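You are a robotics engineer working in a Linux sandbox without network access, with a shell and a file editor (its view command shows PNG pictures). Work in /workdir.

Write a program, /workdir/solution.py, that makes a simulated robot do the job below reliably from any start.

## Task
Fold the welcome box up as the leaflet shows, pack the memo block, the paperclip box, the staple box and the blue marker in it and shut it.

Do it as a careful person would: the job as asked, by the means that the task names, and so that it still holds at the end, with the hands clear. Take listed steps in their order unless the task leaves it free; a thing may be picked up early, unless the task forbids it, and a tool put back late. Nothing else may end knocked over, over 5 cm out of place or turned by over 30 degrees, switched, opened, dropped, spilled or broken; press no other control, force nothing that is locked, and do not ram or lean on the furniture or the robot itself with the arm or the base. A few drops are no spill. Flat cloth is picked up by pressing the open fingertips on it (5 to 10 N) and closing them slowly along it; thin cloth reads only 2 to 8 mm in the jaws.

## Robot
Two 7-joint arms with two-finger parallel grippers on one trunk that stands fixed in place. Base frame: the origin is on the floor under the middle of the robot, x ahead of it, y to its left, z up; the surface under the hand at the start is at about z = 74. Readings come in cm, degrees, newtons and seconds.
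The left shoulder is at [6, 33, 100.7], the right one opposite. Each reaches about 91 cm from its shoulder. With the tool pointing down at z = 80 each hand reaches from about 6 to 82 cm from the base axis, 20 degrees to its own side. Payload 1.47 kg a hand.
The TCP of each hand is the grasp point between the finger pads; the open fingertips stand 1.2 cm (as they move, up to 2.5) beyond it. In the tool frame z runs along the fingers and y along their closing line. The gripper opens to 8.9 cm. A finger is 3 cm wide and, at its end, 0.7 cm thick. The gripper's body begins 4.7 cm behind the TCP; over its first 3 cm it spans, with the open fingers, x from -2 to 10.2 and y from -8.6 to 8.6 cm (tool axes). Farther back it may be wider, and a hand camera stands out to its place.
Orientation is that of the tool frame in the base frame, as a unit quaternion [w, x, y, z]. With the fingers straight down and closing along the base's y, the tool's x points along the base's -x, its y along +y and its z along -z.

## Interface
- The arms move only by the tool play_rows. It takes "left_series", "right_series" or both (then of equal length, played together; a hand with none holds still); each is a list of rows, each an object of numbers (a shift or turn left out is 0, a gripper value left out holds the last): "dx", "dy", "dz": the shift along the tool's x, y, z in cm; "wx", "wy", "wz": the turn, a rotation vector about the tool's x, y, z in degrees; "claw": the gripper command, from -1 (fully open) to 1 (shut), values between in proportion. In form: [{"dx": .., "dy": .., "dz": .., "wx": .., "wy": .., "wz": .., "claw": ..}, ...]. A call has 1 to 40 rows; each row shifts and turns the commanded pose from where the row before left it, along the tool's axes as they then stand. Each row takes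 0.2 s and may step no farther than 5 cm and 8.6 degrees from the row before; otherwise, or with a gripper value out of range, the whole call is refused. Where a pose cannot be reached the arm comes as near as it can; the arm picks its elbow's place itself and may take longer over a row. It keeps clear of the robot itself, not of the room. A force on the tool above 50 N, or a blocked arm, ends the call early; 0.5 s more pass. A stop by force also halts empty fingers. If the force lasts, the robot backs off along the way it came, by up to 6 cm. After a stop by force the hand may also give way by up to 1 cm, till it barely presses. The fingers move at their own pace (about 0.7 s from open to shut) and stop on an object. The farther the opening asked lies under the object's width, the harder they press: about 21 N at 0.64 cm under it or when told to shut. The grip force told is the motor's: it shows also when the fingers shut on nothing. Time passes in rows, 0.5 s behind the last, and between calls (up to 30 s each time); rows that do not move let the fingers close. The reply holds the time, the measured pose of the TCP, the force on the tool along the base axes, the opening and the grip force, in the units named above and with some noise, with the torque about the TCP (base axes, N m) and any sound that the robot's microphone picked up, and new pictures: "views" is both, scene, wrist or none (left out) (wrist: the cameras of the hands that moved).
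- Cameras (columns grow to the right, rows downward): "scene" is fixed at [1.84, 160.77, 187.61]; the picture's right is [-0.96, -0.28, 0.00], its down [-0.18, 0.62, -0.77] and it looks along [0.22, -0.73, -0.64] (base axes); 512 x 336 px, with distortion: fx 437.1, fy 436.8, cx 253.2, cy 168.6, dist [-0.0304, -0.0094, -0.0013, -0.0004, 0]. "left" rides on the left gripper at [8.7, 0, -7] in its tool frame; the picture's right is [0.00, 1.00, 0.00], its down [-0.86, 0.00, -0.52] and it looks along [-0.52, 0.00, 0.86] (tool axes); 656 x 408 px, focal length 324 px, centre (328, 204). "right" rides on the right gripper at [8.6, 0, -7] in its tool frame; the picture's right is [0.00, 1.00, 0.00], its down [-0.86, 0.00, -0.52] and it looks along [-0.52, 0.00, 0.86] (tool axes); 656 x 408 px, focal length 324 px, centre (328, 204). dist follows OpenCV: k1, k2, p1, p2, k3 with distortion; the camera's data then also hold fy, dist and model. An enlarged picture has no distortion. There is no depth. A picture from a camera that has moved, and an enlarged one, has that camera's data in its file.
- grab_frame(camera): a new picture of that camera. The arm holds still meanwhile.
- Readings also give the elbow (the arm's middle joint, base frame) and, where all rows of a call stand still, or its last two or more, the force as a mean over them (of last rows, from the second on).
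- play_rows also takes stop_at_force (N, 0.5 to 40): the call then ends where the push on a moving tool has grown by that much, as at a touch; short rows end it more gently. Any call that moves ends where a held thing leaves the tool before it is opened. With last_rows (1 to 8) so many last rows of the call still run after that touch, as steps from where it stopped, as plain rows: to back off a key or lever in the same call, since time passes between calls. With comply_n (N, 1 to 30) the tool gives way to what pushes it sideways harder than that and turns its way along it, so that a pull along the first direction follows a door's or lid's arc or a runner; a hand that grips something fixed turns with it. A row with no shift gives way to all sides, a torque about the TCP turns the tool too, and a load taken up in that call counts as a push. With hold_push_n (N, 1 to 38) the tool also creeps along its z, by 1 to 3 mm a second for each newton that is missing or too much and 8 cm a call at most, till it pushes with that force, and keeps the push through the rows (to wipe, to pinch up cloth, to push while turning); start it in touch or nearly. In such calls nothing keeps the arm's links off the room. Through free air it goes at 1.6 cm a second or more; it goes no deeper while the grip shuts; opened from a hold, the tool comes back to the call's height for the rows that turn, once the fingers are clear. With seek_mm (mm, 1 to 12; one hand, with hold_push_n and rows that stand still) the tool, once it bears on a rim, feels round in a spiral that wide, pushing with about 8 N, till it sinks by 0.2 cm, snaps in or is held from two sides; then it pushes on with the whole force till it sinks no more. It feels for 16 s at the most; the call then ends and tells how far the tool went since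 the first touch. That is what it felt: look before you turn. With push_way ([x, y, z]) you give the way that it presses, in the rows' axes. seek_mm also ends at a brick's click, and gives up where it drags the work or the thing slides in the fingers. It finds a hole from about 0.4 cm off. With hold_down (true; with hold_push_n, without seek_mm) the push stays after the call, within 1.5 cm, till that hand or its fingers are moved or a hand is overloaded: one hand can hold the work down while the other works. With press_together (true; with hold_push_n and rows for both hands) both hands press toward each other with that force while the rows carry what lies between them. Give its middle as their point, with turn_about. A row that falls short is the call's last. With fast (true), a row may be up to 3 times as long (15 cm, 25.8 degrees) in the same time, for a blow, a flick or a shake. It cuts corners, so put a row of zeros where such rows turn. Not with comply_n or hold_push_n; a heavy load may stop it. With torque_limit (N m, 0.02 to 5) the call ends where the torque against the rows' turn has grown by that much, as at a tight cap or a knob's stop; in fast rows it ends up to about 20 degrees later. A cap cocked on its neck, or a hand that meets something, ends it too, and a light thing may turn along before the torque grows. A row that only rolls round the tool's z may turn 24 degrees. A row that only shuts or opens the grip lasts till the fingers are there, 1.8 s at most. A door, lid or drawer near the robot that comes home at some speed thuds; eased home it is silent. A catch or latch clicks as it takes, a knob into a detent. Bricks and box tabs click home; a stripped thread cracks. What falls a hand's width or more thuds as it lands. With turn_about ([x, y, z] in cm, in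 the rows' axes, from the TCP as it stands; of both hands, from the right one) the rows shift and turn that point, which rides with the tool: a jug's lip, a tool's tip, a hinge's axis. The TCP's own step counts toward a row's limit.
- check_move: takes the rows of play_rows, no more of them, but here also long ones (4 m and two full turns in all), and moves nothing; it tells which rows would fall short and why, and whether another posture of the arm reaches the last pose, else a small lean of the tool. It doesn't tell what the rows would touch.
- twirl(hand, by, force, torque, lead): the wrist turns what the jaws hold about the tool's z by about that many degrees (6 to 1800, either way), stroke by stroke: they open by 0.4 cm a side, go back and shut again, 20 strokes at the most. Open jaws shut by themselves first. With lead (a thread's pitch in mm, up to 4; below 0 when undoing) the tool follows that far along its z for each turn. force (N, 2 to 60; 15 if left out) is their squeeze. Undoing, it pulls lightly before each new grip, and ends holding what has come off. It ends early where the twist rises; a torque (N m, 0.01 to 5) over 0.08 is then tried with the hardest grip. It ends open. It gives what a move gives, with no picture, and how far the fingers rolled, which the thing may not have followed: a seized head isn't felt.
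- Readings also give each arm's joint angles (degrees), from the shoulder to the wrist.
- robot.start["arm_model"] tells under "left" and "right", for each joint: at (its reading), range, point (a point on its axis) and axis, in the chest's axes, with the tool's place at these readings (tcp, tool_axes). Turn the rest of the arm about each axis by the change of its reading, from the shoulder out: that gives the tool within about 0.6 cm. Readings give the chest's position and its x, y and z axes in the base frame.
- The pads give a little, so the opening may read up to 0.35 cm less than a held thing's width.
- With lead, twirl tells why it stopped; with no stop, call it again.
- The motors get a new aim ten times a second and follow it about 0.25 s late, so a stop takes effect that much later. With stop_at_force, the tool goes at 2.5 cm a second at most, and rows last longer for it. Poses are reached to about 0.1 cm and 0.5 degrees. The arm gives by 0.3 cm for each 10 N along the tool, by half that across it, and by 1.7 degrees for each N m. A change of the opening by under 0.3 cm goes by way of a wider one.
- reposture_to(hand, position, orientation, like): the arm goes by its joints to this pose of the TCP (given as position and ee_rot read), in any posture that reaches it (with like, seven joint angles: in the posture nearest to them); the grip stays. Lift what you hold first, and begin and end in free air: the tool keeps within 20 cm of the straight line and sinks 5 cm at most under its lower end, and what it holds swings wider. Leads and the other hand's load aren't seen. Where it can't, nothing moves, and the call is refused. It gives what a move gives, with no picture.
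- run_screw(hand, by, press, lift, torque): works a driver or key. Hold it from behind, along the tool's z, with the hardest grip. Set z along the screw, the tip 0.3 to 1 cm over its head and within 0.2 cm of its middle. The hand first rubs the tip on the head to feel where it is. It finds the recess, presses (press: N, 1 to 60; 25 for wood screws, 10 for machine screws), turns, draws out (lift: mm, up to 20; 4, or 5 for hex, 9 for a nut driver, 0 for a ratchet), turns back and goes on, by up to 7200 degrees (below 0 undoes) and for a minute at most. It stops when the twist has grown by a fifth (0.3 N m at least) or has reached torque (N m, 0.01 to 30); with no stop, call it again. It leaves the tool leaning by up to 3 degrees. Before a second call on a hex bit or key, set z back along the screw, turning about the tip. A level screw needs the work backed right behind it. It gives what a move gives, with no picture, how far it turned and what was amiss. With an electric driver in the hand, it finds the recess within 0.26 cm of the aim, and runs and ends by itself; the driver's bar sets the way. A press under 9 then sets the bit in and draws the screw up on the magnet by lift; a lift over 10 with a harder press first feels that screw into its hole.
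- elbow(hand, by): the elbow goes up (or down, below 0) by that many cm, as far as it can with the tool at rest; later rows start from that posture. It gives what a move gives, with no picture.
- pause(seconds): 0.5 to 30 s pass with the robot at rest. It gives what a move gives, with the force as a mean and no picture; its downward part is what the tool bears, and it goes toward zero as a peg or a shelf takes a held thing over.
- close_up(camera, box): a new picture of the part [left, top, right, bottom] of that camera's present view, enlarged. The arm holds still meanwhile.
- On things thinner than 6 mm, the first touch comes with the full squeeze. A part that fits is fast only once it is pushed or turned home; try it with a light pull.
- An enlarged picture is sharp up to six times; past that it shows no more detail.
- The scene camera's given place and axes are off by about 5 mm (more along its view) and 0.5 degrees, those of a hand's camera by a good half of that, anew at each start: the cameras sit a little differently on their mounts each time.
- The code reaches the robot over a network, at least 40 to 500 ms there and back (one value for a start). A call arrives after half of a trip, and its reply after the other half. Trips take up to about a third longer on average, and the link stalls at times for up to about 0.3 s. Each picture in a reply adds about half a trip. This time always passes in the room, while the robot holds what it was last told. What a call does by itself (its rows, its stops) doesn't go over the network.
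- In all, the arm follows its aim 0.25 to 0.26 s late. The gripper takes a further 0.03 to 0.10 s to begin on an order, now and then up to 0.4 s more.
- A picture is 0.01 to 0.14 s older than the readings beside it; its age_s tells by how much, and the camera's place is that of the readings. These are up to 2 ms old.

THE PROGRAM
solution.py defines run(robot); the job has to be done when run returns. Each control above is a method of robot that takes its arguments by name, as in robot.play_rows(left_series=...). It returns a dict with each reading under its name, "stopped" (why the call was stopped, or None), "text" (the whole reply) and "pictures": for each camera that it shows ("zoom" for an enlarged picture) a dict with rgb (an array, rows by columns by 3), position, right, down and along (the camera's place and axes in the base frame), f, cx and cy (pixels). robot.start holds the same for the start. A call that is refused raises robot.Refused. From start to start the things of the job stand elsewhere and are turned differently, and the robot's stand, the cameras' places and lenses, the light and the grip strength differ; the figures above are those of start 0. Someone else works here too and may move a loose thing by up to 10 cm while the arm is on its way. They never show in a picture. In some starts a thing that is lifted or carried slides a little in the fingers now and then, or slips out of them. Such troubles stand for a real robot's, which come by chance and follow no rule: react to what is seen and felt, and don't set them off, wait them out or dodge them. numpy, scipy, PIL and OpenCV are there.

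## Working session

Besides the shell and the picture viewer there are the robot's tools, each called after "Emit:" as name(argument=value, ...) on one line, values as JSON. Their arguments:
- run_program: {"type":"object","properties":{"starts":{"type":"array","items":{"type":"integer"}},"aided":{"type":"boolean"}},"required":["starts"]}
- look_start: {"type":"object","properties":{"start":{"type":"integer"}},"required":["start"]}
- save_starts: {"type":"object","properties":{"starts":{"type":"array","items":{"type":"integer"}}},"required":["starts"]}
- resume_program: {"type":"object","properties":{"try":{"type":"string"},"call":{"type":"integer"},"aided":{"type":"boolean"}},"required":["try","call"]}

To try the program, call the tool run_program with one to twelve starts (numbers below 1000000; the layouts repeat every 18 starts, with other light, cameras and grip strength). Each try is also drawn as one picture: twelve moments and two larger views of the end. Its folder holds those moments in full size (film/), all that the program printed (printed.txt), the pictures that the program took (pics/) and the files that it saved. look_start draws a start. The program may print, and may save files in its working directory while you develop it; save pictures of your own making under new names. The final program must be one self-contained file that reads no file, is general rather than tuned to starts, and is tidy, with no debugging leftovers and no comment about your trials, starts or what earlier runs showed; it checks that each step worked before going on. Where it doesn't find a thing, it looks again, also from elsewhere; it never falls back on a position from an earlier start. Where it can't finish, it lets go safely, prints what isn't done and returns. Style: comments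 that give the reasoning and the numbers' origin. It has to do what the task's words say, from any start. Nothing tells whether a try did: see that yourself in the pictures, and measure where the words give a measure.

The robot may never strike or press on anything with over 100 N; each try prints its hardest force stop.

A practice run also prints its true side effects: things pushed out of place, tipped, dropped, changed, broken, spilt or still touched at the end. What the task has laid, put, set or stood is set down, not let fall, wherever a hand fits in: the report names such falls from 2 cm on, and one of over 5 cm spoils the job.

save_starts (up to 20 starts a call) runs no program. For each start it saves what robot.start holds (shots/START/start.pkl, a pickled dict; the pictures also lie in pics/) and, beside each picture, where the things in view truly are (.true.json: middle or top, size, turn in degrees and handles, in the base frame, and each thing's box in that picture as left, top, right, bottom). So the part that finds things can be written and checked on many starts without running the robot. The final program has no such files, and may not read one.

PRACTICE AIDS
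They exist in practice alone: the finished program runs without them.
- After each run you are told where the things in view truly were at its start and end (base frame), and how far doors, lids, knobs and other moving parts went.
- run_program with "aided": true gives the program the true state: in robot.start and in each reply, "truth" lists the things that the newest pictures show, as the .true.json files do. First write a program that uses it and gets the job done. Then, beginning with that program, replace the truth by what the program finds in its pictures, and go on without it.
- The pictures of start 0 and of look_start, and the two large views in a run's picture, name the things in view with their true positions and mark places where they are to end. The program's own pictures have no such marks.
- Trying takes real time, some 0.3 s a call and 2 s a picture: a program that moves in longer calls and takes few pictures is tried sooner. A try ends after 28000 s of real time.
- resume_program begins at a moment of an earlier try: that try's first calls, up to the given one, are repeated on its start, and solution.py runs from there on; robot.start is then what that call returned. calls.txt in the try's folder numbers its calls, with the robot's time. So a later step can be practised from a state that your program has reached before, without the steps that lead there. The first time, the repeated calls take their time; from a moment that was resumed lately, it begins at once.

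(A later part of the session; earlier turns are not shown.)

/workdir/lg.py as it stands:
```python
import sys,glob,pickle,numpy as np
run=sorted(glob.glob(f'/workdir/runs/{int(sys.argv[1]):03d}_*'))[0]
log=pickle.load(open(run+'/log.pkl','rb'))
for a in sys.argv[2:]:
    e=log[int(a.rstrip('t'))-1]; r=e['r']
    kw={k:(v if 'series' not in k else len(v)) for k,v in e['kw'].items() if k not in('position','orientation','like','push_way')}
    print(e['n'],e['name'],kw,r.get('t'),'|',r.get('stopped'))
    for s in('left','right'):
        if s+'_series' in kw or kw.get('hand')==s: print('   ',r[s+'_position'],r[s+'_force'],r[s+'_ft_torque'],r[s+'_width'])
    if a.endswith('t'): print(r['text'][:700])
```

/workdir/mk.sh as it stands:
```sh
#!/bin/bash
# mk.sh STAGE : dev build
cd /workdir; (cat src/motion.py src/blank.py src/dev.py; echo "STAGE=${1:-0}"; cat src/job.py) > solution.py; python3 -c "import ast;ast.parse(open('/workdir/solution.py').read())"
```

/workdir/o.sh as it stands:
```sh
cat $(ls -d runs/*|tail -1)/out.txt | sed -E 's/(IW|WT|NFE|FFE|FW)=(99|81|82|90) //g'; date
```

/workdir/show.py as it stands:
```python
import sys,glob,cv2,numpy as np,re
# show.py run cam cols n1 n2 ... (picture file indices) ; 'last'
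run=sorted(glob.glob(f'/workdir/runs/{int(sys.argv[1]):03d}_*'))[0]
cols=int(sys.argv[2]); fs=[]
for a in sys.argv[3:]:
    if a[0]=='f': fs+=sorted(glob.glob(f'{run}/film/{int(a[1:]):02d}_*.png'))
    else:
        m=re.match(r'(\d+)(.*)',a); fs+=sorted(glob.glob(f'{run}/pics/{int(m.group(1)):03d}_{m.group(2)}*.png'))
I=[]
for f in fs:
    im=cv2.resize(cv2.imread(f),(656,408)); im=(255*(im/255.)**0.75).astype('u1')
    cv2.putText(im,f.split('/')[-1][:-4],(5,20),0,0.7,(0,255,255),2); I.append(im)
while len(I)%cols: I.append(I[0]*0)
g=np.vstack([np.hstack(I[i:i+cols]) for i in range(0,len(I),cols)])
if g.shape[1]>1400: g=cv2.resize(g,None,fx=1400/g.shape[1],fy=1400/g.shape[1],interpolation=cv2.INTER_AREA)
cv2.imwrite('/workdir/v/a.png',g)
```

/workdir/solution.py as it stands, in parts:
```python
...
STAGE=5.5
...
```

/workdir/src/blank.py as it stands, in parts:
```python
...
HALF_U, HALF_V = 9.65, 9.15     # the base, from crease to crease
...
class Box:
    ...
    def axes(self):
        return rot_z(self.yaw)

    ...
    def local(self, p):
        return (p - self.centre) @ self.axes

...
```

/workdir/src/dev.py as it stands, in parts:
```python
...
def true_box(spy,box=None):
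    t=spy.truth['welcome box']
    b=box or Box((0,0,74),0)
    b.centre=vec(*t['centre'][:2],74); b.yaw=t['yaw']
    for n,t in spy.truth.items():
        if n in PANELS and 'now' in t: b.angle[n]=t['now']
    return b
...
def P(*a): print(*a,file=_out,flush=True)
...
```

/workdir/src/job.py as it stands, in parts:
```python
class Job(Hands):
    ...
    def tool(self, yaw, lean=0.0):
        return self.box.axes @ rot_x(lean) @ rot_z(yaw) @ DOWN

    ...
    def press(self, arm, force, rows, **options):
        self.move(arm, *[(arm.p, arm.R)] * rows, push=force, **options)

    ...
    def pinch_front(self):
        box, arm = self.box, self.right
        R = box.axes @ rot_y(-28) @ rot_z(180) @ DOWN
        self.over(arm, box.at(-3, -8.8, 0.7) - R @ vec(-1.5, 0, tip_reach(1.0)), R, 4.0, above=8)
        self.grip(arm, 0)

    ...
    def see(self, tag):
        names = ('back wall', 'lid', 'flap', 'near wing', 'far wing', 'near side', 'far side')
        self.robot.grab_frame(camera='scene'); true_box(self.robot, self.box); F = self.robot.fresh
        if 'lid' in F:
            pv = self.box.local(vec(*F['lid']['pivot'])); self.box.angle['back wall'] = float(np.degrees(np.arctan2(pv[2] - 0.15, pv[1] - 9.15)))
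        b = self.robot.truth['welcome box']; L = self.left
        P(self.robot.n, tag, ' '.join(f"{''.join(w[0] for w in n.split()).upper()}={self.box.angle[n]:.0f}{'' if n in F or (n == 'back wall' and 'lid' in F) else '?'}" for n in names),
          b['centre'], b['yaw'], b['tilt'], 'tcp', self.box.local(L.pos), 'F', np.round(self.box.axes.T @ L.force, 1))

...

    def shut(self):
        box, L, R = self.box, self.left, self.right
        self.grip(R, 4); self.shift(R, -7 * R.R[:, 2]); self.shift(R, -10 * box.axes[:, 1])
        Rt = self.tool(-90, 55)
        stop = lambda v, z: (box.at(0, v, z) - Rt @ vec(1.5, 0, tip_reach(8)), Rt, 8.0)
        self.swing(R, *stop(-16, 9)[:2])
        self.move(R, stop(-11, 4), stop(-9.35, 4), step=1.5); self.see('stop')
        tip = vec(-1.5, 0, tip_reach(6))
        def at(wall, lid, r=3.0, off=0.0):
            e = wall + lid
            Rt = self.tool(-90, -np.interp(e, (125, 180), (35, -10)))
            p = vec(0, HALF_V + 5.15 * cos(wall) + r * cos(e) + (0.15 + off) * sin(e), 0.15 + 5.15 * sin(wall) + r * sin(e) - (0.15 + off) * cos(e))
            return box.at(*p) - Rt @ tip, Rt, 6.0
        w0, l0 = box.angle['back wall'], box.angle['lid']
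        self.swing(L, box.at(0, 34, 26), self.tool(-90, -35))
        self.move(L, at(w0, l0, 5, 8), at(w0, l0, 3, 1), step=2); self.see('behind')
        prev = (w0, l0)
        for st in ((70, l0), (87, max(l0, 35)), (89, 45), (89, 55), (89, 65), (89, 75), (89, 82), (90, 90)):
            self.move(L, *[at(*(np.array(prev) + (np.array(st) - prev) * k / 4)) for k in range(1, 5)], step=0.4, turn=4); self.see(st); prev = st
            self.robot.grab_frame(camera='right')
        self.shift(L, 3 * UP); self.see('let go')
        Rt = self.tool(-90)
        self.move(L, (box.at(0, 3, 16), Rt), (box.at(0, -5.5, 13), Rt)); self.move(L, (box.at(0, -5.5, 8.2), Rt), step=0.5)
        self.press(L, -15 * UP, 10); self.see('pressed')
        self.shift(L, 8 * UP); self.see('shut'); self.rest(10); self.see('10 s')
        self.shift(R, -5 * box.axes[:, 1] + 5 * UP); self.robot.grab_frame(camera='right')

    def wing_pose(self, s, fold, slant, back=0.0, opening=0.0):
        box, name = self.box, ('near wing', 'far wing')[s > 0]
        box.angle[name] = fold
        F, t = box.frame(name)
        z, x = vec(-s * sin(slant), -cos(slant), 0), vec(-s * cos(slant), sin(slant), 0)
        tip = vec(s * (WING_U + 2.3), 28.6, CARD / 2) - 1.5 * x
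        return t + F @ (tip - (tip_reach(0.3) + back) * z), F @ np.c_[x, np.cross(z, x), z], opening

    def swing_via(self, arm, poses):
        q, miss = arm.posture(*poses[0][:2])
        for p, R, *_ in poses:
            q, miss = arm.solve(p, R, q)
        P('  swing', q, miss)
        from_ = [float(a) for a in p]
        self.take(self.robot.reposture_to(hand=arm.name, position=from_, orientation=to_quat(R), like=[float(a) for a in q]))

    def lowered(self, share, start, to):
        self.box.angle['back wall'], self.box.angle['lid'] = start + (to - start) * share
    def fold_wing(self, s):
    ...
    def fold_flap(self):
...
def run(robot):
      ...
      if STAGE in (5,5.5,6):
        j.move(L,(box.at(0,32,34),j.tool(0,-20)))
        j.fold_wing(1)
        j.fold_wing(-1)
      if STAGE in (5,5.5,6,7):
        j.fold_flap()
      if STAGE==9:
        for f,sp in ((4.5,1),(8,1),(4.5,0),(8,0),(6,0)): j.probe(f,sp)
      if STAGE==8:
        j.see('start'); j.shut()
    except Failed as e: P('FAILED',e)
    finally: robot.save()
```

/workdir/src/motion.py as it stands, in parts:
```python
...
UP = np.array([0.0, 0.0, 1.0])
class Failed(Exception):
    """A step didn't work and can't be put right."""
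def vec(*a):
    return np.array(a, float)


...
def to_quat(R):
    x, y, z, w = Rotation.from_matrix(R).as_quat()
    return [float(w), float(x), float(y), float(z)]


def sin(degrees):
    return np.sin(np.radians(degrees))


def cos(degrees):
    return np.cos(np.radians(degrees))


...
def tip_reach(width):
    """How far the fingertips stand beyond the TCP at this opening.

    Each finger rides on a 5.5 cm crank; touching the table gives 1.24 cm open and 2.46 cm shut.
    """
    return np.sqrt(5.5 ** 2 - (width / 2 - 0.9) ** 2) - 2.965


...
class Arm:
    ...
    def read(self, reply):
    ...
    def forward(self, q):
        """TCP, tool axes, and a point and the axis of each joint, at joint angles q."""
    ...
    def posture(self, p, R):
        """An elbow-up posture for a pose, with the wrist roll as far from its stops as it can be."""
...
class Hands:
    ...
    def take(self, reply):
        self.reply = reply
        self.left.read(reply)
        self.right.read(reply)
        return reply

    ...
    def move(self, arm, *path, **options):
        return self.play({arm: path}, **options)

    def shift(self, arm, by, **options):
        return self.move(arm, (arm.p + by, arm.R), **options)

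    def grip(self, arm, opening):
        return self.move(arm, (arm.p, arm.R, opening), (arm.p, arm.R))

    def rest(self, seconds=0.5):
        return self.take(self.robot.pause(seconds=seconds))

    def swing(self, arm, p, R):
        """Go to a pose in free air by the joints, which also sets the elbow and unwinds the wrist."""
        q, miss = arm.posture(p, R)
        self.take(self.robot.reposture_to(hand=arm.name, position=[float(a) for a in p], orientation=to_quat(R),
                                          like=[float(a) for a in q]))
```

```bash
cd /workdir && sh o.sh
```

```text
  table 76.29 [-0.71 -0.31  2.98]
  contact 0.0 [ 0.02  7.01 -0.2 ]
6 lifted NS=92 lid=2 FS=89 NBE=93 FBE=91 box[45.7, 1.3, 74.1],8.0,0 tcp [-0.12 37.27  2.39] F [0.4 9.3 0.3]
8 raised flap=2 NS=92 lid=12 FS=89 NBE=93 box[45.8, 1.3, 74.3],8.0,1 tcp [-0.32 35.75 12.09] F [-0.1  0.2 -0.5]
10 lid up BW=16 L=60 F=3 NW=0 FW=0? NS=92 FS=89 [45.8, 1.3, 74.2] 8.0 1 tcp [-0.07 21.99 22.18] F [-0.7  0.1 -0.3]
   ! 11 stopped in row 10 (left hand): the force on the tool passed its limit at 50 N (the readings are from after the stop); the commanded pose is now the me
12 down BW=7 L=67 F=3? NW=0 FW=0 NS=92 FS=89? [45.9, 1.3, 74.2] 8.0 0 tcp [ 0.05 18.89  6.72] F [0.1 0.2 0. ]
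14 pushed BW=6 L=71 F=3? NW=0? FW=0? NS=92 FS=89? [46.0, 0.9, 74.1] 7.0 0 tcp [-0.3  17.2   3.08] F [0.3 6.2 0.9]
  r 5.831507448163758 18.780759934344246
16 arc 35 BW=23 L=71 F=3? NW=0? FW=0? NS=92 FS=89? [46.2, 0.8, 74.1] 7.0 0 tcp [-0.14 16.4   4.58] F [0.2 7.1 1.9]
18 arc 55 BW=45 L=71 F=3? NW=0? FW=0? NS=92 FS=89? [46.2, 0.8, 74.1] 7.0 0 tcp [-0.   14.76  6.14] F [0.2 4.8 3.3]
20 arc 87 BW=71 L=72 F=3? NW=0? FW=0? NS=91 FS=89? [46.3, 0.9, 74.1] 7.0 0 tcp [ 0.04 12.2   6.83] F [-7.2 12.5 25.7]
   ! 22 stopped in row 5 (left hand): the held thing left the tool; the commanded pose is now the measured one
24 free BW=34 L=41 F=-1 NW=0? FW=0 NS=91 FS=89 [45.9, 1.4, 74.2] 8.0 0 tcp [ 0.55 25.83 21.27] F [-0.6  0.1  0. ]
  swing [ 32.69  40.87 -54.48  64.7   44.88 110.49 171.  ] 0.6418400538686043
29 pinched 0.29 BW=34 L=41 F=-1 NW=0? FW=0 NS=91 FS=89 [45.8, 1.4, 74.2] 8.0 0 tcp [13.83 17.58 18.59] F [-0.1  0.2  0.1]
31 100 0.31 BW=32 L=43 F=-1 NW=0? FW=100 NS=91 FS=89 [45.8, 1.4, 74.2] 8.0 0 tcp [ 8.36 13.39 19.64] F [2.5 1.1 1.3]
34 slanted 0.82 BW=24 L=51 F=-1 NW=0? FW=89 NS=91 FS=89 [45.6, 1.4, 74.2] 9.0 0 tcp [ 8.69 12.27 18.59] F [ 2.5 -0.7  1. ]
37 140 0.35 BW=26 L=48 F=-1 NW=0? FW=138 NS=91 FS=89 [45.8, 1.4, 74.2] 8.0 0 tcp [ 4.89 14.25 18.11] F [1.6 1.2 0.8]
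39 148 0.35 BW=27 L=48 F=-1 NW=0? FW=146 NS=91 FS=89 [45.9, 1.4, 74.2] 7.0 0 tcp [ 4.44 14.69 18.04] F [ 0.8 -0.4  1.3]
44 wing done BW=71? L=48? F=-2 NW=0? FW=87 NS=91 FS=89 [45.8, 1.4, 74.2] 8.0 0 tcp [ 9.53 12.3  29.72] F [0.3 0.1 0.4]
  swing [ 72.56   6.49  -1.16 103.46 -24.72  94.38  77.68] 5.698956426905393e-06
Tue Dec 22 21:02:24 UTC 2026
```

```bash
cd /workdir; python3 lg.py 30 9 11t 13 19; ls runs/030_start6/film; sed -n '194,198p;228,232p' runs/030_start6/calls.txt; python3 show.py 30 2 f1 f2 f3 f4
```

```text
9 play_rows {'left_series': 10} 325.0 | None
    [42.67, 23.07, 96.18] [-0.7, 0.0, -0.3] [0.02, 0.01, 0.01] 5.05
11 play_rows {'left_series': 10} 327.6 | stopped in row 10 (left hand): the force on the tool passed its limit at 50 N (the readings are from after the stop); the commanded pose is now the measured one
    [43.32, 20.01, 80.72] [0.1, 0.2, 0.0] [-0.09, 0.03, -0.03] 5.05
t: 327.6
left_position: [43.32, 20.01, 80.72]
left_ee_rot: [0.23, 0.625, 0.718, -0.2]
left_force: [0.1, 0.2, 0.0]
left_ft_torque: [-0.09, 0.03, -0.03]
left_width: 5.05
left_grip_force: 0.1
left_joint angles: [0.4, 3.0, 6.4, 147.6, 63.8, 38.4, 49.8]
left_elbow: [12.71, 32.39, 129.55]
right_position: [44.06, -7.88, 77.38]
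right_ee_rot: [-0.016, 0.966, 0.064, 0.249]
right_force: [-2.0, -1.6, 3.1]
right_ft_torque: [0.04, -0.58, -0.02]
right_width: 0.97
right_grip_force: 27.7
right_joint angles: [25.4, 14.3, 4.5, 139.6, -94.7, 11.6, 113.9]
right_elbow: [16.99, -27.46, 127.77]
left joints allow a turn about the tool's z of: [220.0, -120.0]
chest position: [-0.01, 0.02, 100.69]
chest axes: [[1.0, 0
13 play_rows {'left_series': 6, 'hold_push_n': 10.0} 329.5 | None
    [43.61, 17.94, 77.08] [-2.0, 8.0, 0.8] [0.05, 0.06, -0.18] 5.08
19 play_rows {'left_series': 7} 336.7 | None
    [44.85, 13.01, 80.83] [-8.7, 11.5, 25.7] [-0.51, 0.3, -0.4] 5.27
00_306s.png
01_325s.png
02_325s.png
03_330s.png
04_332s.png
05_337s.png
06_347s.png
07_362s.png
08_365s.png
09_370s.png
10_392s.png
11_392s.png
194 325.0 s play_rows
195 325.1 s grab_frame
196 327.6 s play_rows
197 327.7 s grab_frame
198 329.5 s play_rows
228 391.8 s play_rows
229 391.9 s grab_frame
```

View /workdir/v/a.png

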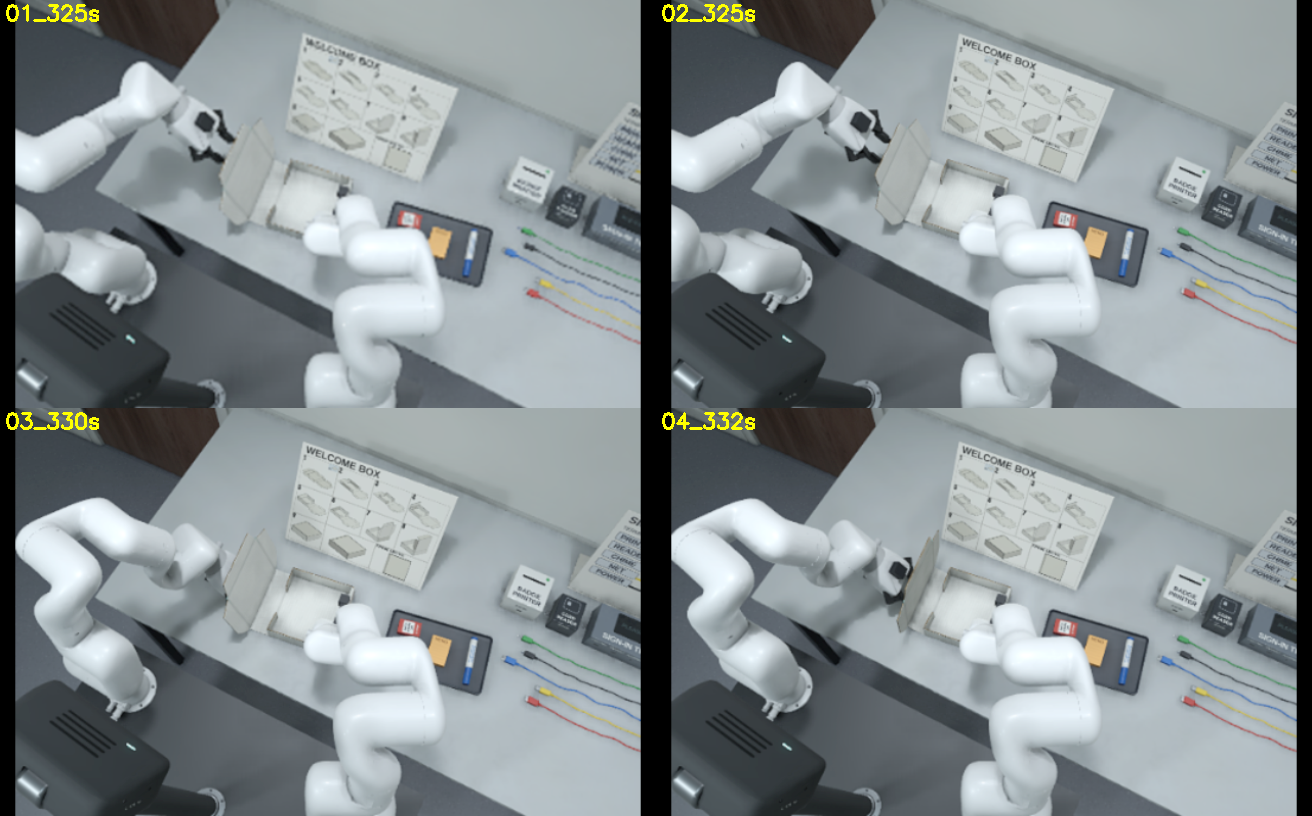

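```bash
cd /workdir && python3 - <<'E'
s=open('src/job.py').read()
s=s.replace("""        self.take(self.robot.reposture_to(hand=arm.name, position=from_, orientation=to_quat(R), like=[float(a) for a in q]))

    def lowered""","""        for attempt in range(2):
            try:
                return self.take(self.robot.reposture_to(hand=arm.name, position=from_, orientation=to_quat(R), like=[float(a) for a in q]))
            except self.robot.Refused as e:
                P('  refused', e)
                mid = (arm.joints + q) / 2
                self.swing_q(arm, mid)
        raise Failed('swing')

    def swing_q(self, arm, q):
        p, R = arm.forward(q)[:2]
        P('  via', self.box.local(p))
        self.take(self.robot.reposture_to(hand=arm.name, position=[float(a) for a in p], orientation=to_quat(R), like=[float(a) for a in q]))

    def lowered""")
s=s.replace("""      if STAGE==8:""","""      if STAGE==7.5:
        j.see('start'); j.shift(L,4*UP)
        if 'lid' not in robot.fresh: box.angle['back wall'],box.angle['lid']=32,43
        j.fold_wing(-1)
        if 'lid' not in robot.fresh: box.angle['back wall'],box.angle['lid']=32,43
        j.fold_flap(); j.shut()
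      if STAGE==8:""")
s=s.replace("""        self.robot.grab_frame(camera='scene'); true_box(self.robot, self.box); F = self.robot.fresh
""","""        keep = dict(self.box.angle)
        self.robot.grab_frame(camera='scene'); true_box(self.robot, self.box); F = self.robot.fresh
        for n in names:
            if n not in F: self.box.angle[n] = keep[n]
""")
open('src/job.py','w').write(s)
E
./mk.sh 7.5
```

```text
(no output)
```

Emit:
resume_program(try="030_start6", call=229, aided=true)

```text
start 6: the program ran to its end; ended at 542 s after 102 calls; force stops 2, the hardest at 62 N; side effects: pack tray was pushed out of place; picture: runs/031_start6/film.png
truly, at the start (base frame, cm): welcome box middle [45.5, 6.1, 74.1], turned 15.0 degrees; memo block middle [51.8, -34.4, 75.3], turned -83.0 degrees; welcome box inside top [45.5, 6.2, 74.3], turned 15.0 degrees; paperclip box middle [54.1, -24.9, 75.4], turned -167.0 degrees; staple box middle [46.7, -26.6, 75.3], turned -174.0 degrees; blue marker middle [53.6, -43.0, 75.3], turned 102.0 degrees; blue marker cap middle [48.9, -43.9, 75.3], turned 102.0 degrees; welcome box front wall middle [48.6, -5.3, 74.1], turned to -0.0 degrees (shut 90.0, open 0.0); welcome box wall top middle [49.3, -8.0, 74.1], turned to -0.0 degrees (shut 90.0, open 0.0); welcome box inner wall middle [50.0, -10.8, 74.1], turned to -0.0 degrees (shut 90.0, open 0.0); welcome box left front ear middle [36.8, -8.4, 74.1], turned to -0.0 degrees (shut 90.0, open 0.0); welcome box left side middle [33.7, 2.9, 74.1], turned to 0.0 degrees (shut 90.0, open 0.0); welcome box right front ear middle [60.4, -2.1, 74.1], turned to -0.0 degrees (shut 90.0, open 0.0); stationery tray middle [51.7, -33.9, 74.7], turned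 -171.0 degrees; blue plug middle [58.3, -52.8, 74.6], turned 0.0 degrees; welcome box right side middle [57.3, 9.2, 74.1], turned to 0.0 degrees (shut 90.0, open 0.0)
truly, at the end (base frame, cm): welcome box middle [46.4, 1.3, 74.1], turned 6.0 degrees; memo block middle [50.6, -28.2, 75.3], turned -86.0 degrees; welcome box inside top [46.4, 1.4, 74.3], turned 6.0 degrees; paperclip box middle [53.4, -18.8, 75.4], turned -170.0 degrees; staple box middle [44.8, -17.7, 75.3], turned -171.0 degrees; welcome box wall top middle [47.3, -7.5, 79.3], turned to 83.8 degrees (shut 90.0, open 0.0); welcome box inner wall middle [47.3, -7.1, 76.8], turned to 95.4 degrees (shut 90.0, open 0.0); welcome box front wall middle [47.4, -7.9, 76.7], turned to 89.5 degrees (shut 90.0, open 0.0); welcome box left side middle [36.8, 0.3, 76.7], turned to 91.2 degrees (shut 90.0, open 0.0); welcome box right side middle [56.0, 2.3, 76.7], turned to 89.0 degrees (shut 90.0, open 0.0); stationery tray middle [50.5, -27.5, 74.7], turned -174.0 degrees; welcome box left back ear middle [38.8, 9.2, 76.6], turned to 92.2 degrees (shut 90.0, open 0.0); welcome box right back ear middle [52.3, 10.7, 76.7], turned to 90.7 degrees (shut 90.0, open 0.0); welcome box back wall middle [45.1, 12.9, 74.2], turned to 0.9 degrees (shut 90.0, open 0.0); welcome box leaflet middle [74.7, -1.5, 87.3], turned -87.0 degrees; welcome box lid middle [44.0, 23.7, 76.6], turned to 15.2 degrees (shut 90.0, open 0.0)
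truly, parts that move: welcome box front wall turns from 90 (shut) to 0 (open) degrees: -0 at the start, -0 to 90.4 on the way, 89.5 at the end; welcome box wall top turns from 90 (shut) to 0 (open) degrees: -0 at the start, -0 to 83.8 on the way, 83.8 at the end; welcome box inner wall turns from 90 (shut) to 0 (open) degrees: -0 at the start, -0 to 99.4 on the way, 95.4 at the end; welcome box left front ear turns from 90 (shut) to 0 (open) degrees: -0 at the start, -0 to -0 on the way, -0 at the end; welcome box left side turns from 90 (shut) to 0 (open) degrees: 0 at the start, 0 to 91.5 on the way, 91.2 at the end; welcome box right front ear turns from 90 (shut) to 0 (open) degrees: -0 at the start, -0 to -0 on the way, -0 at the end; welcome box right side turns from 90 (shut) to 0 (open) degrees: 0 at the start, 0 to 89 on the way, 89 at the end; welcome box lid flap turns from 90 (shut) to 0 (open) degrees: 0 at the start, -2 to 172 on the way, 92.8 at the end
```

```bash
cd /workdir && sh o.sh
```

```text
1 start BW=26 L=40 F=-2 NW=0? FW=87 NS=91 FS=89 [45.8, 1.4, 74.2] 8.0 0 tcp [ 9.52 12.28 29.71] F [ 0.1  1.1 -0.9]
  swing [ 45.44 -97.51 -18.69 173.42 -20.76  72.94  55.6 ] 7.642763572446675e-05
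6 pinched 0.29 BW=26 L=39 F=-2 NW=-0 FW=87? NS=91 FS=89 [45.8, 1.4, 74.2] 8.0 0 tcp [-13.63  20.36  17.2 ] F [0.  0.  0.2]
8 100 0.32 BW=25 L=42 F=-1 NW=100 FW=87 NS=91 FS=89 [45.8, 1.4, 74.2] 8.0 0 tcp [-8.46 16.2  18.89] F [-0.6 -0.1 -0.9]
   ! 10 stopped in row 4 (left hand): the held thing left the tool; the commanded pose is now the measured one
   ! 11 stopped in row 4 (left hand): the held thing left the tool; the commanded pose is now the measured one
13 slanted 0.87 BW=22 L=43 F=-1 NW=78 FW=87 NS=91 FS=89 [46.3, 1.3, 74.2] 5.0 0 tcp [-9.58 14.92 18.03] F [-1.7 -0.3 -0.1]
16 140 0.33 BW=23 L=40 F=-1 NW=139 FW=87 NS=91 FS=89 [46.2, 1.3, 74.2] 6.0 0 tcp [-4.87 16.89 17.22] F [ 0.2 -1.5  0.7]
18 148 0.33 BW=24 L=42 F=-1 NW=146 FW=87 NS=91 FS=89 [46.1, 1.4, 74.2] 7.0 0 tcp [-4.43 17.18 16.99] F [ 1.  -0.  -0.8]
23 wing done BW=25 L=39 F=-1 NW=88 FW=87? NS=91 FS=89 [46.1, 1.3, 74.2] 6.0 0 tcp [-9.53 16.86 29.02] F [ 0.1 -0.3 -0.6]
  swing [ -5.77 -21.4   -0.96 130.85  26.58  72.76 170.83] 4.499044618576201e-11
27 pinched 0.27 BW=26 L=39 F=-0 NW=88 FW=87 NS=91 FS=89 [46.2, 1.3, 74.2] 6.0 0 tcp [-0.29 23.09 21.76] F [ 0.3 -0.   0. ]
29 twisted BW=6 L=19 F=125 NW=88 FW=87 NS=91 FS=89 [46.3, 1.3, 74.2] 6.0 0 tcp [ 0.01 26.35 10.05] F [-1.8 -1.2 -0.1]
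34 flap free BW=16 L=37 F=70 NW=88 FW=87 NS=91? FS=89 [46.2, 1.3, 74.2] 6.0 0 tcp [ 0.34 14.53 25.92] F [0.5 0.6 0.2]
37 over flap BW=16 L=37 F=70 NW=88 FW=87 NS=91 FS=89 [46.2, 1.3, 74.2] 6.0 0 tcp [-0.01 25.72 20.27] F [0.4 0.1 0. ]
39 press 75 3.41 BW=14 L=36 F=71 NW=88 FW=87 NS=91 FS=89 [46.2, 1.3, 74.2] 6.0 0 tcp [-0.03 25.16 19.26] F [ 0.5 -1.   0.2]
41 press 90 3.55 BW=14 L=37 F=71 NW=88 FW=87 NS=91 FS=89 [46.2, 1.3, 74.2] 6.0 0 tcp [ 0.07 24.61 18.6 ] F [-0.2  0.6  0.6]
43 press 105 3.55 BW=3 L=50 F=71 NW=88 FW=87 NS=91 FS=89 [46.1, 1.3, 74.2] 6.0 0 tcp [ 0.01 24.32 17.94] F [0.1 1.8 1.5]
45 press 120 3.38 BW=-1 L=53 F=76 NW=88 FW=87 NS=91 FS=89 [46.2, 1.2, 74.2] 6.0 0 tcp [ 0.03 24.32 17.56] F [-1.7  7.   9.3]
47 press 135 3.04 BW=-1 L=50 F=78 NW=88 FW=87 NS=91 FS=89 [46.3, 0.9, 74.1] 6.0 0 tcp [ 0.07 24.9  17.16] F [-0.6 15.3 18.5]
49 squeeze 1.8 3.04 BW=-1 L=50 F=78 NW=88 FW=87 NS=91 FS=89 [46.3, 0.7, 74.1] 6.0 0 tcp [ 0.16 25.06 17.06] F [ 1.3 20.7 24.7]
51 squeeze 1.2 3.04 BW=-1 L=48 F=80 NW=88 FW=87 NS=91 FS=89 [46.4, 0.5, 74.1] 6.0 0 tcp [ 0.07 25.51 16.74] F [-0.2 22.8 26.3]
53 squeeze 0.8 3.04 BW=-1 L=48 F=80 NW=88 FW=87 NS=91 FS=89 [46.4, 0.5, 74.1] 6.0 0 tcp [ 0.02 25.6  16.63] F [ 3.6 24.8 27.4]
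56 flap done BW=2 L=36 F=73 NW=88 FW=87 NS=91 FS=89 [46.2, 1.3, 74.2] 6.0 0 tcp [-0.51 25.68 22.15] F [-0.6  0.1  0.3]
62 stop BW=3 L=36 F=73 NW=88 FW=87 NS=91 FS=89 [46.1, 1.4, 74.1] 6.0 0 tcp [-0.42 25.53 22.25] F [-0.1 -0.2  0.4]
   ! 64 stopped in row 15 (left hand): the force on the tool passed its limit at 62 N (the readings are from after the stop); the commanded pose is now the me
65 behind BW=-1 L=-0 F=172 NW=88 FW=87 NS=91 FS=89 [46.4, 1.2, 74.2] 6.0 1 tcp [ 0.   27.56  3.4 ] F [-0.2  1.7  5.3]
68 (70, 35.5) BW=1 L=15 F=93 NW=88 FW=87 NS=91 FS=89 [46.4, 1.3, 74.1] 6.0 0 tcp [-0.03 12.53  8.79] F [-0.   0.6  0.3]
71 (87, 35.5) BW=1 L=15 F=93 NW=88 FW=87 NS=91 FS=89 [46.4, 1.3, 74.1] 6.0 0 tcp [ 0.04 10.27  8.74] F [-0.1  0.   0. ]
74 (89, 45) BW=1 L=15 F=93 NW=88 FW=87 NS=91 FS=89 [46.4, 1.3, 74.1] 6.0 0 tcp [-0.02  9.75  8.81] F [0.  0.  0.5]
77 (89, 55) BW=1 L=15 F=93 NW=88 FW=87 NS=91 FS=89 [46.4, 1.3, 74.1] 6.0 0 tcp [0.05 8.95 8.75] F [-0.3 -0.4  0.3]
80 (89, 65) BW=1 L=15 F=93 NW=88 FW=87 NS=91 FS=89 [46.4, 1.3, 74.1] 6.0 0 tcp [0.01 8.53 8.6 ] F [ 0.1 -0.8 -0.5]
83 (89, 75) BW=1 L=15 F=93 NW=88 FW=87 NS=91 FS=89 [46.4, 1.3, 74.1] 6.0 0 tcp [-0.06  8.    8.27] F [-0.8 -0.3 -0.3]
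86 (89, 82) BW=1 L=15 F=93 NW=88 FW=87 NS=91 FS=89 [46.4, 1.3, 74.1] 6.0 0 tcp [0.06 7.65 8.09] F [0.5 0.2 0.3]
89 (90, 90) BW=1 L=15 F=93 NW=88 FW=87 NS=91 FS=89 [46.4, 1.3, 74.1] 6.0 0 tcp [0.02 7.36 7.79] F [0.5 0.4 0.2]
92 let go BW=1 L=15 F=93 NW=88 FW=87 NS=91 FS=89 [46.4, 1.3, 74.1] 6.0 0 tcp [-0.06  7.33 10.84] F [0.5 0.7 0.5]
96 pressed BW=1 L=15 F=93? NW=88 FW=87 NS=91 FS=89 [46.4, 1.3, 74.1] 6.0 0 tcp [ 0.03 -5.27  2.4 ] F [0.  0.2 0.8]
98 shut BW=1 L=15 F=93? NW=88 FW=87 NS=91 FS=89 [46.4, 1.3, 74.1] 6.0 0 tcp [ 0.03 -5.46 10.14] F [-0.6 -0.5  0.9]
100 10 s BW=1 L=15 F=93? NW=88 FW=87 NS=91 FS=89 [46.4, 1.3, 74.1] 6.0 0 tcp [ 0.03 -5.45 10.11] F [-0.1 -0.  -0. ]
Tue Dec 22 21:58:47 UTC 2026
```

```bash
cd /workdir && python3 - <<'E'
s=open('src/job.py').read()
a=s.index("    def shut(self)"); b=s.index("    def wing_pose")
s=s[:a]+'''    def behind(self, v, z, lean):
        R = self.tool(-90, -lean)
        return self.box.at(0, v, z) - R @ vec(-1.5, 0, tip_reach(5)), R, 5.0

    def wall_up(self):
        box, arm, at = self.box, self.left, self.behind
        V = box.axes[:, 1]
        self.move(arm, at(34, 12, 35), at(34, 3, 35)); self.move(arm, at(33, 2.1, 35), at(29.3, 2.1, 35), step=1)
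        self.move(arm, *[at(14.3 + 15 * cos(a), 0.15 + 15 * sin(a), 35) for a in range(10, 76, 5)], step=2); self.see('lid up')
        self.move(arm, at(16.2, 5, 35), step=2); self.move(arm, at(15.4, 2.1, 35), step=0.5); self.see('down')
        self.move(arm, *[at(15.0, 2.0, 35)] * 6, push=-10 * V); self.see('pushed')
        ahead = (arm.p - arm.pos) @ V * V
        start = box.local(arm.pos + arm.ori @ vec(-1.5, 0, tip_reach(5))) - vec(0, HALF_V, 0.15)
        r, a0 = np.linalg.norm(start[1:]), np.degrees(np.arctan2(start[2], start[1]))
        arc = lambda a, r=r, lean=35: at(HALF_V + r * cos(a), 0.15 + r * sin(a), lean)
        self.move(arm, *[(p + ahead, R) for p, R, w in map(arc, np.linspace(a0, 50, 12))], push=-10 * V); self.see('arc 50')
        self.move(arm, arc(47, 5.2), arc(45, 4.3), arc(55, 4.3), step=0.3); self.see('on wall')

    def shut(self):
        box, L, R = self.box, self.left, self.right
        V = box.axes[:, 1]
        arc = lambda a, r=4.3: self.behind(HALF_V + r * cos(a) + 0.15 * sin(a), 0.15 + r * sin(a) - 0.15 * cos(a), 35)
        self.move(L, arc(70), arc(85), step=0.5); self.see('85')
        self.move(L, arc(65), arc(45), arc(35), step=0.7); self.see('eased')
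        self.grip(R, 4); self.shift(R, -9 * R.R[:, 2]); self.shift(R, -6 * V + 6 * UP)
        Rt = self.tool(-90, 50)
        stop = lambda v, z: (box.at(0, v, z) - Rt @ vec(1.5, 0, tip_reach(8)), Rt, 8.0)
        self.swing(R, *stop(-14, 20)[:2])
        self.move(R, stop(-11, 4.5), stop(-9.35, 4.5), step=1.5); self.see('stop')
        def at(wall, lid, r=3.0, off=0.0):
            e = wall + lid
            return self.behind(HALF_V + 5.15 * cos(wall) + r * cos(e) + (0.15 + off) * sin(e), 0.15 + 5.15 * sin(wall) + r * sin(e) - (0.15 + off) * cos(e), np.interp(e, (125, 180), (35, -10)))
        self.move(L, arc(55), arc(70), arc(87), step=0.5); self.see('wall')
        prev = (87, box.angle['lid'])
        self.move(L, at(87, prev[1], 0.3), at(*prev), step=0.5); self.see('on lid')
        for st in ((88, 48), (88, 56), (88, 65), (88, 75), (89, 82), (90, 90)):
            self.move(L, *[at(*(np.array(prev) + (np.array(st) - prev) * k / 4)) for k in range(1, 5)], step=0.4, turn=4); self.see(st); prev = st
            self.robot.grab_frame(camera='right')
        self.shift(L, 3 * UP); self.see('let go')
        if box.angle['lid'] > 70:
            Rt = self.tool(-90)
            self.move(L, (box.at(0, 3, 16), Rt), (box.at(0, -5.5, 14), Rt)); self.move(L, (box.at(0, -5.5, 8.2), Rt), step=0.5)
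            self.press(L, -15 * UP, 10); self.see('pressed')
            self.shift(L, 8 * UP); self.see('shut'); self.rest(10); self.see('10 s')
        self.shift(R, -3 * box.axes[:, 1] + 6 * UP); self.robot.grab_frame(camera='right')

'''+s[b:]
s=s.replace("""        j.see('start'); j.shut()""","""        j.see('start')
        j.shift(L,15*UP); j.shift(R,14*UP); j.swing(R,box.at(-6,-12,22),j.tool(180))
        j.pinch_front(); j.press(R,-20*UP,10,hold_down=True); j.see('pinched')
        j.move(L,j.behind(34,22,35)); j.wall_up(); j.shut()""")
open('src/job.py','w').write(s)
E
./mk.sh 8; tail -2 runs/031_start6/calls.txt
```

```text
330 541.4 s play_rows
331 541.5 s grab_frame
```

Emit:
resume_program(try="031_start6", call=331, aided=true)

```text
start 6: the program crashed; ended at 545 s after 4 calls; force stops 1, the hardest at 62 N; side effects: pack tray was pushed out of place; picture: runs/032_start6/film.png
truly, at the start (base frame, cm): welcome box middle [45.5, 6.1, 74.1], turned 15.0 degrees; memo block middle [51.8, -34.4, 75.3], turned -83.0 degrees; welcome box inside top [45.5, 6.2, 74.3], turned 15.0 degrees; paperclip box middle [54.1, -24.9, 75.4], turned -167.0 degrees; staple box middle [46.7, -26.6, 75.3], turned -174.0 degrees; blue marker middle [53.6, -43.0, 75.3], turned 102.0 degrees; blue marker cap middle [48.9, -43.9, 75.3], turned 102.0 degrees; welcome box front wall middle [48.6, -5.3, 74.1], turned to -0.0 degrees (shut 90.0, open 0.0); welcome box wall top middle [49.3, -8.0, 74.1], turned to -0.0 degrees (shut 90.0, open 0.0); welcome box inner wall middle [50.0, -10.8, 74.1], turned to -0.0 degrees (shut 90.0, open 0.0); welcome box left front ear middle [36.8, -8.4, 74.1], turned to -0.0 degrees (shut 90.0, open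 0.0); welcome box left side middle [33.7, 2.9, 74.1], turned to 0.0 degrees (shut 90.0, open 0.0); welcome box right front ear middle [60.4, -2.1, 74.1], turned to -0.0 degrees (shut 90.0, open 0.0); stationery tray middle [51.7, -33.9, 74.7], turned -171.0 degrees; blue plug middle [58.3, -52.8, 74.6], turned 0.0 degrees; welcome box right side middle [57.3, 9.2, 74.1], turned to 0.0 degrees (shut 90.0, open 0.0)
truly, at the end (base frame, cm): welcome box middle [46.4, 1.3, 74.1], turned 6.0 degrees; memo block middle [50.6, -28.2, 75.3], turned -86.0 degrees; welcome box inside top [46.4, 1.4, 74.3], turned 6.0 degrees; paperclip box middle [53.4, -18.8, 75.4], turned -170.0 degrees; staple box middle [44.8, -17.7, 75.3], turned -171.0 degrees; welcome box wall top middle [47.3, -7.5, 79.3], turned to 83.8 degrees (shut 90.0, open 0.0); welcome box front wall middle [47.4, -7.9, 76.7], turned to 89.5 degrees (shut 90.0, open 0.0); welcome box inner wall middle [47.3, -7.1, 76.8], turned to 95.4 degrees (shut 90.0, open 0.0); welcome box right front ear middle [54.0, -6.8, 76.8], turned to 89.6 degrees (shut 90.0, open 0.0); welcome box left side middle [36.8, 0.3, 76.7], turned to 91.2 degrees (shut 90.0, open 0.0); welcome box right side middle [56.0, 2.3, 76.7], turned to 89.0 degrees (shut 90.0, open 0.0); stationery tray middle [50.5, -27.5, 74.7], turned -174.0 degrees; welcome box right back ear middle [52.3, 10.7, 76.7], turned to 90.7 degrees (shut 90.0, open 0.0); welcome box left back ear middle [38.8, 9.2, 76.6], turned to 92.2 degrees (shut 90.0, open 0.0); welcome box back wall middle [45.1, 12.9, 74.2], turned to 0.9 degrees (shut 90.0, open 0.0); welcome box leaflet middle [74.7, -1.5, 87.3], turned -87.0 degrees
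truly, parts that move: welcome box front wall turns from 90 (shut) to 0 (open) degrees: -0 at the start, -0 to 90.4 on the way, 89.5 at the end; welcome box wall top turns from 90 (shut) to 0 (open) degrees: -0 at the start, -0 to 83.8 on the way, 83.8 at the end; welcome box inner wall turns from 90 (shut) to 0 (open) degrees: -0 at the start, -0 to 98.1 on the way, 95.4 at the end; welcome box left front ear turns from 90 (shut) to 0 (open) degrees: -0 at the start, -0 to -0 on the way, -0 at the end; welcome box left side turns from 90 (shut) to 0 (open) degrees: 0 at the start, 0 to 91.4 on the way, 91.2 at the end; welcome box right front ear turns from 90 (shut) to 0 (open) degrees: -0 at the start, -0 to 90 on the way, 89.6 at the end; welcome box right side turns from 90 (shut) to 0 (open) degrees: 0 at the start, 0 to 89 on the way, 89 at the end; welcome box lid flap turns from 90 (shut) to 0 (open) degrees: -1.5 at the start, -1.5 to 172 on the way, 172 at the end
Traceback (most recent call last):
  File "solution.py", line 840, in run
    j.shift(L,15*UP); j.shift(R,14*UP); j.swing(R,box.at(-6,-12,22),j.tool(180))
                                        ~~~~~~~^^^^^^^^^^^^^^^^^^^^^^^^^^^^^^^^^
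  File "solution.py", line 251, in swing
    self.take(self.robot.reposture_to(hand=arm.name, position=[float(a) for a in p], orientation=to_quat(R),
              ~~~~~~~~~~~~~~~~~~~~~~~^^^^^^^^^^^^^^^^^^^^^^^^^^^^^^^^^^^^^^^^^^^^^^^^^^^^^^^^^^^^^^^^^^^^^^^
  File "solution.py", line 342, in g
    r=f(**kw); s.n+=1; s._see(r)
Refused: it found no way there; nothing moved
```

```bash
cd /workdir && sh o.sh
```

```text
1 start BW=1 L=0? F=0? NW=0? FW=0? NS=91 FS=89 [46.4, 1.3, 74.1] 6.0 0 tcp [-0.04 -5.36 10.07] F [ 0.3 -0.1 -0.2]
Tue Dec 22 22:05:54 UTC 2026
```

```bash
cd /workdir && python3 - <<'E'
s=open('src/motion.py').read()
a=s.index("        q, miss = arm.posture(p, R)\n        self.take")
s=s[:a]+'''        q, miss = arm.posture(p, R)
        self.joints_to(arm, q)

    def joints_to(self, arm, q, depth=0):
        p, R = arm.forward(q)[:2]
        try:
            self.take(self.robot.reposture_to(hand=arm.name, position=[float(a) for a in p], orientation=to_quat(R),
                                              like=[float(a) for a in q]))
        except self.robot.Refused:
            if depth > 2:
                raise Failed("no way")
            middle = (arm.joints + q) / 2
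            P('  refused', arm.joints, q, arm.forward(middle)[0])
            self.joints_to(arm, middle, depth + 1)
            self.joints_to(arm, q, depth + 1)
'''
open('src/motion.py','w').write(s)
E
./mk.sh 8; python3 lg.py 32 3 4 >/dev/null; python3 - <<'E'
import pickle
log=pickle.load(open('/workdir/runs/032_start6/log.pkl','rb'))
for e in log:
    r=e['r']
    if 'right_position' in r: print(r['right_position'],r['right_joint angles'],r['left_position'],r['left_joint angles'])
E
```

```text
[48.0, -15.12, 82.63] [-12.6, 19.5, 14.5, 129.3, 62.7, 59.6, -142.1] [46.86, -3.93, 98.92] [32.2, 15.2, 11.4, 94.4, -3.1, 70.8, 140.1]
[47.88, -15.13, 96.59] [-14.0, 1.6, 13.7, 127.3, 57.9, 72.8, -125.9] [46.89, -3.95, 99.01] [32.2, 15.3, 11.4, 94.1, -3.1, 71.0, 140.1]Traceback (most recent call last):
  File "/workdir/lg.py", line 5, in <module>
    e=log[int(a.rstrip('t'))-1]; r=e['r']
      ~~~^^^^^^^^^^^^^^^^^^^^^^
IndexError: list index out of range
```

Emit:
resume_program(try="031_start6", call=331, aided=true)

```text
start 6: the program ran to its end; ended at 549 s after 9 calls; force stops 0; side effects: pack tray was pushed out of place; picture: runs/033_start6/film.png
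truly, at the start (base frame, cm): welcome box middle [45.5, 6.1, 74.1], turned 15.0 degrees; memo block middle [51.8, -34.4, 75.3], turned -83.0 degrees; welcome box inside top [45.5, 6.2, 74.3], turned 15.0 degrees; paperclip box middle [54.1, -24.9, 75.4], turned -167.0 degrees; staple box middle [46.7, -26.6, 75.3], turned -174.0 degrees; blue marker middle [53.6, -43.0, 75.3], turned 102.0 degrees; blue marker cap middle [48.9, -43.9, 75.3], turned 102.0 degrees; welcome box front wall middle [48.6, -5.3, 74.1], turned to -0.0 degrees (shut 90.0, open 0.0); welcome box wall top middle [49.3, -8.0, 74.1], turned to -0.0 degrees (shut 90.0, open 0.0); welcome box inner wall middle [50.0, -10.8, 74.1], turned to -0.0 degrees (shut 90.0, open 0.0); welcome box left front ear middle [36.8, -8.4, 74.1], turned to -0.0 degrees (shut 90.0, open 0.0); welcome box left side middle [33.7, 2.9, 74.1], turned to 0.0 degrees (shut 90.0, open 0.0); welcome box right front ear middle [60.4, -2.1, 74.1], turned to -0.0 degrees (shut 90.0, open 0.0); stationery tray middle [51.7, -33.9, 74.7], turned -171.0 degrees; blue plug middle [58.3, -52.8, 74.6], turned 0.0 degrees; welcome box right side middle [57.3, 9.2, 74.1], turned to 0.0 degrees (shut 90.0, open 0.0)
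truly, at the end (base frame, cm): welcome box middle [46.4, 1.3, 74.1], turned 6.0 degrees; memo block middle [50.6, -28.2, 75.3], turned -86.0 degrees; welcome box inside top [46.4, 1.4, 74.3], turned 6.0 degrees; paperclip box middle [53.4, -18.8, 75.4], turned -170.0 degrees; staple box middle [44.8, -17.7, 75.3], turned -171.0 degrees; blue marker middle [51.7, -35.6, 75.3], turned -82.0 degrees; welcome box wall top middle [47.3, -7.5, 79.3], turned to 83.8 degrees (shut 90.0, open 0.0); welcome box front wall middle [47.4, -7.9, 76.7], turned to 89.5 degrees (shut 90.0, open 0.0); welcome box inner wall middle [47.3, -7.1, 76.8], turned to 95.4 degrees (shut 90.0, open 0.0); welcome box left side middle [36.8, 0.3, 76.7], turned to 91.2 degrees (shut 90.0, open 0.0); welcome box right side middle [56.0, 2.3, 76.7], turned to 89.0 degrees (shut 90.0, open 0.0); stationery tray middle [50.5, -27.5, 74.7], turned -174.0 degrees; welcome box right back ear middle [52.3, 10.7, 76.7], turned to 90.7 degrees (shut 90.0, open 0.0); welcome box left back ear middle [38.8, 9.2, 76.6], turned to 92.2 degrees (shut 90.0, open 0.0); welcome box back wall middle [45.1, 12.9, 74.2], turned to 0.9 degrees (shut 90.0, open 0.0); blue marker cap middle [46.9, -36.3, 75.3], turned -82.0 degrees
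truly, parts that move: welcome box front wall turns from 90 (shut) to 0 (open) degrees: -0 at the start, -0 to 89.5 on the way, 89.5 at the end; welcome box wall top turns from 90 (shut) to 0 (open) degrees: -0 at the start, -0 to 83.8 on the way, 83.8 at the end; welcome box inner wall turns from 90 (shut) to 0 (open) degrees: -0 at the start, -0 to 95.4 on the way, 95.4 at the end; welcome box left front ear turns from 90 (shut) to 0 (open) degrees: -0 at the start, -0 to -0 on the way, -0 at the end; welcome box left side turns from 90 (shut) to 0 (open) degrees: 0 at the start, 0 to 91.2 on the way, 91.2 at the end; welcome box right front ear turns from 90 (shut) to 0 (open) degrees: -0 at the start, -0 to -0 on the way, -0 at the end; welcome box right side turns from 90 (shut) to 0 (open) degrees: 0 at the start, 0 to 89 on the way, 89 at the end; welcome box left back ear turns from 90 (shut) to 0 (open) degrees: 92.2 at the start, 92.2 to 92.2 on the way, 92.2 at the end
```

```bash
cd /workdir && sh o.sh
```

```text
1 start BW=1 L=15 F=0? NW=0? FW=0? NS=91 FS=89 [46.4, 1.3, 74.1] 6.0 0 tcp [-0.04 -5.37 10.1 ] F [-0.2  1.3 -1. ]
  refused [ -14.     1.7   13.7  127.3   57.9   72.8 -125.9] [ 31.32  -9.26   0.   128.17   0.    61.08  25.31] [ 42.2  -13.09  93.85]
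  refused [  8.2  -4.    7.5 127.9  29.   66.7 -50.4] [ 31.32  -9.26   0.   128.17   0.    61.08  25.31] [ 41.45 -12.49  94.36]
  refused [ 19.   -6.4   4.3 127.9  14.8  64.1 -12.8] [ 31.32  -9.26   0.   128.17   0.    61.08  25.31] [ 41.5  -12.03  94.99]
FAILED no way
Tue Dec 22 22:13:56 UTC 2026
```

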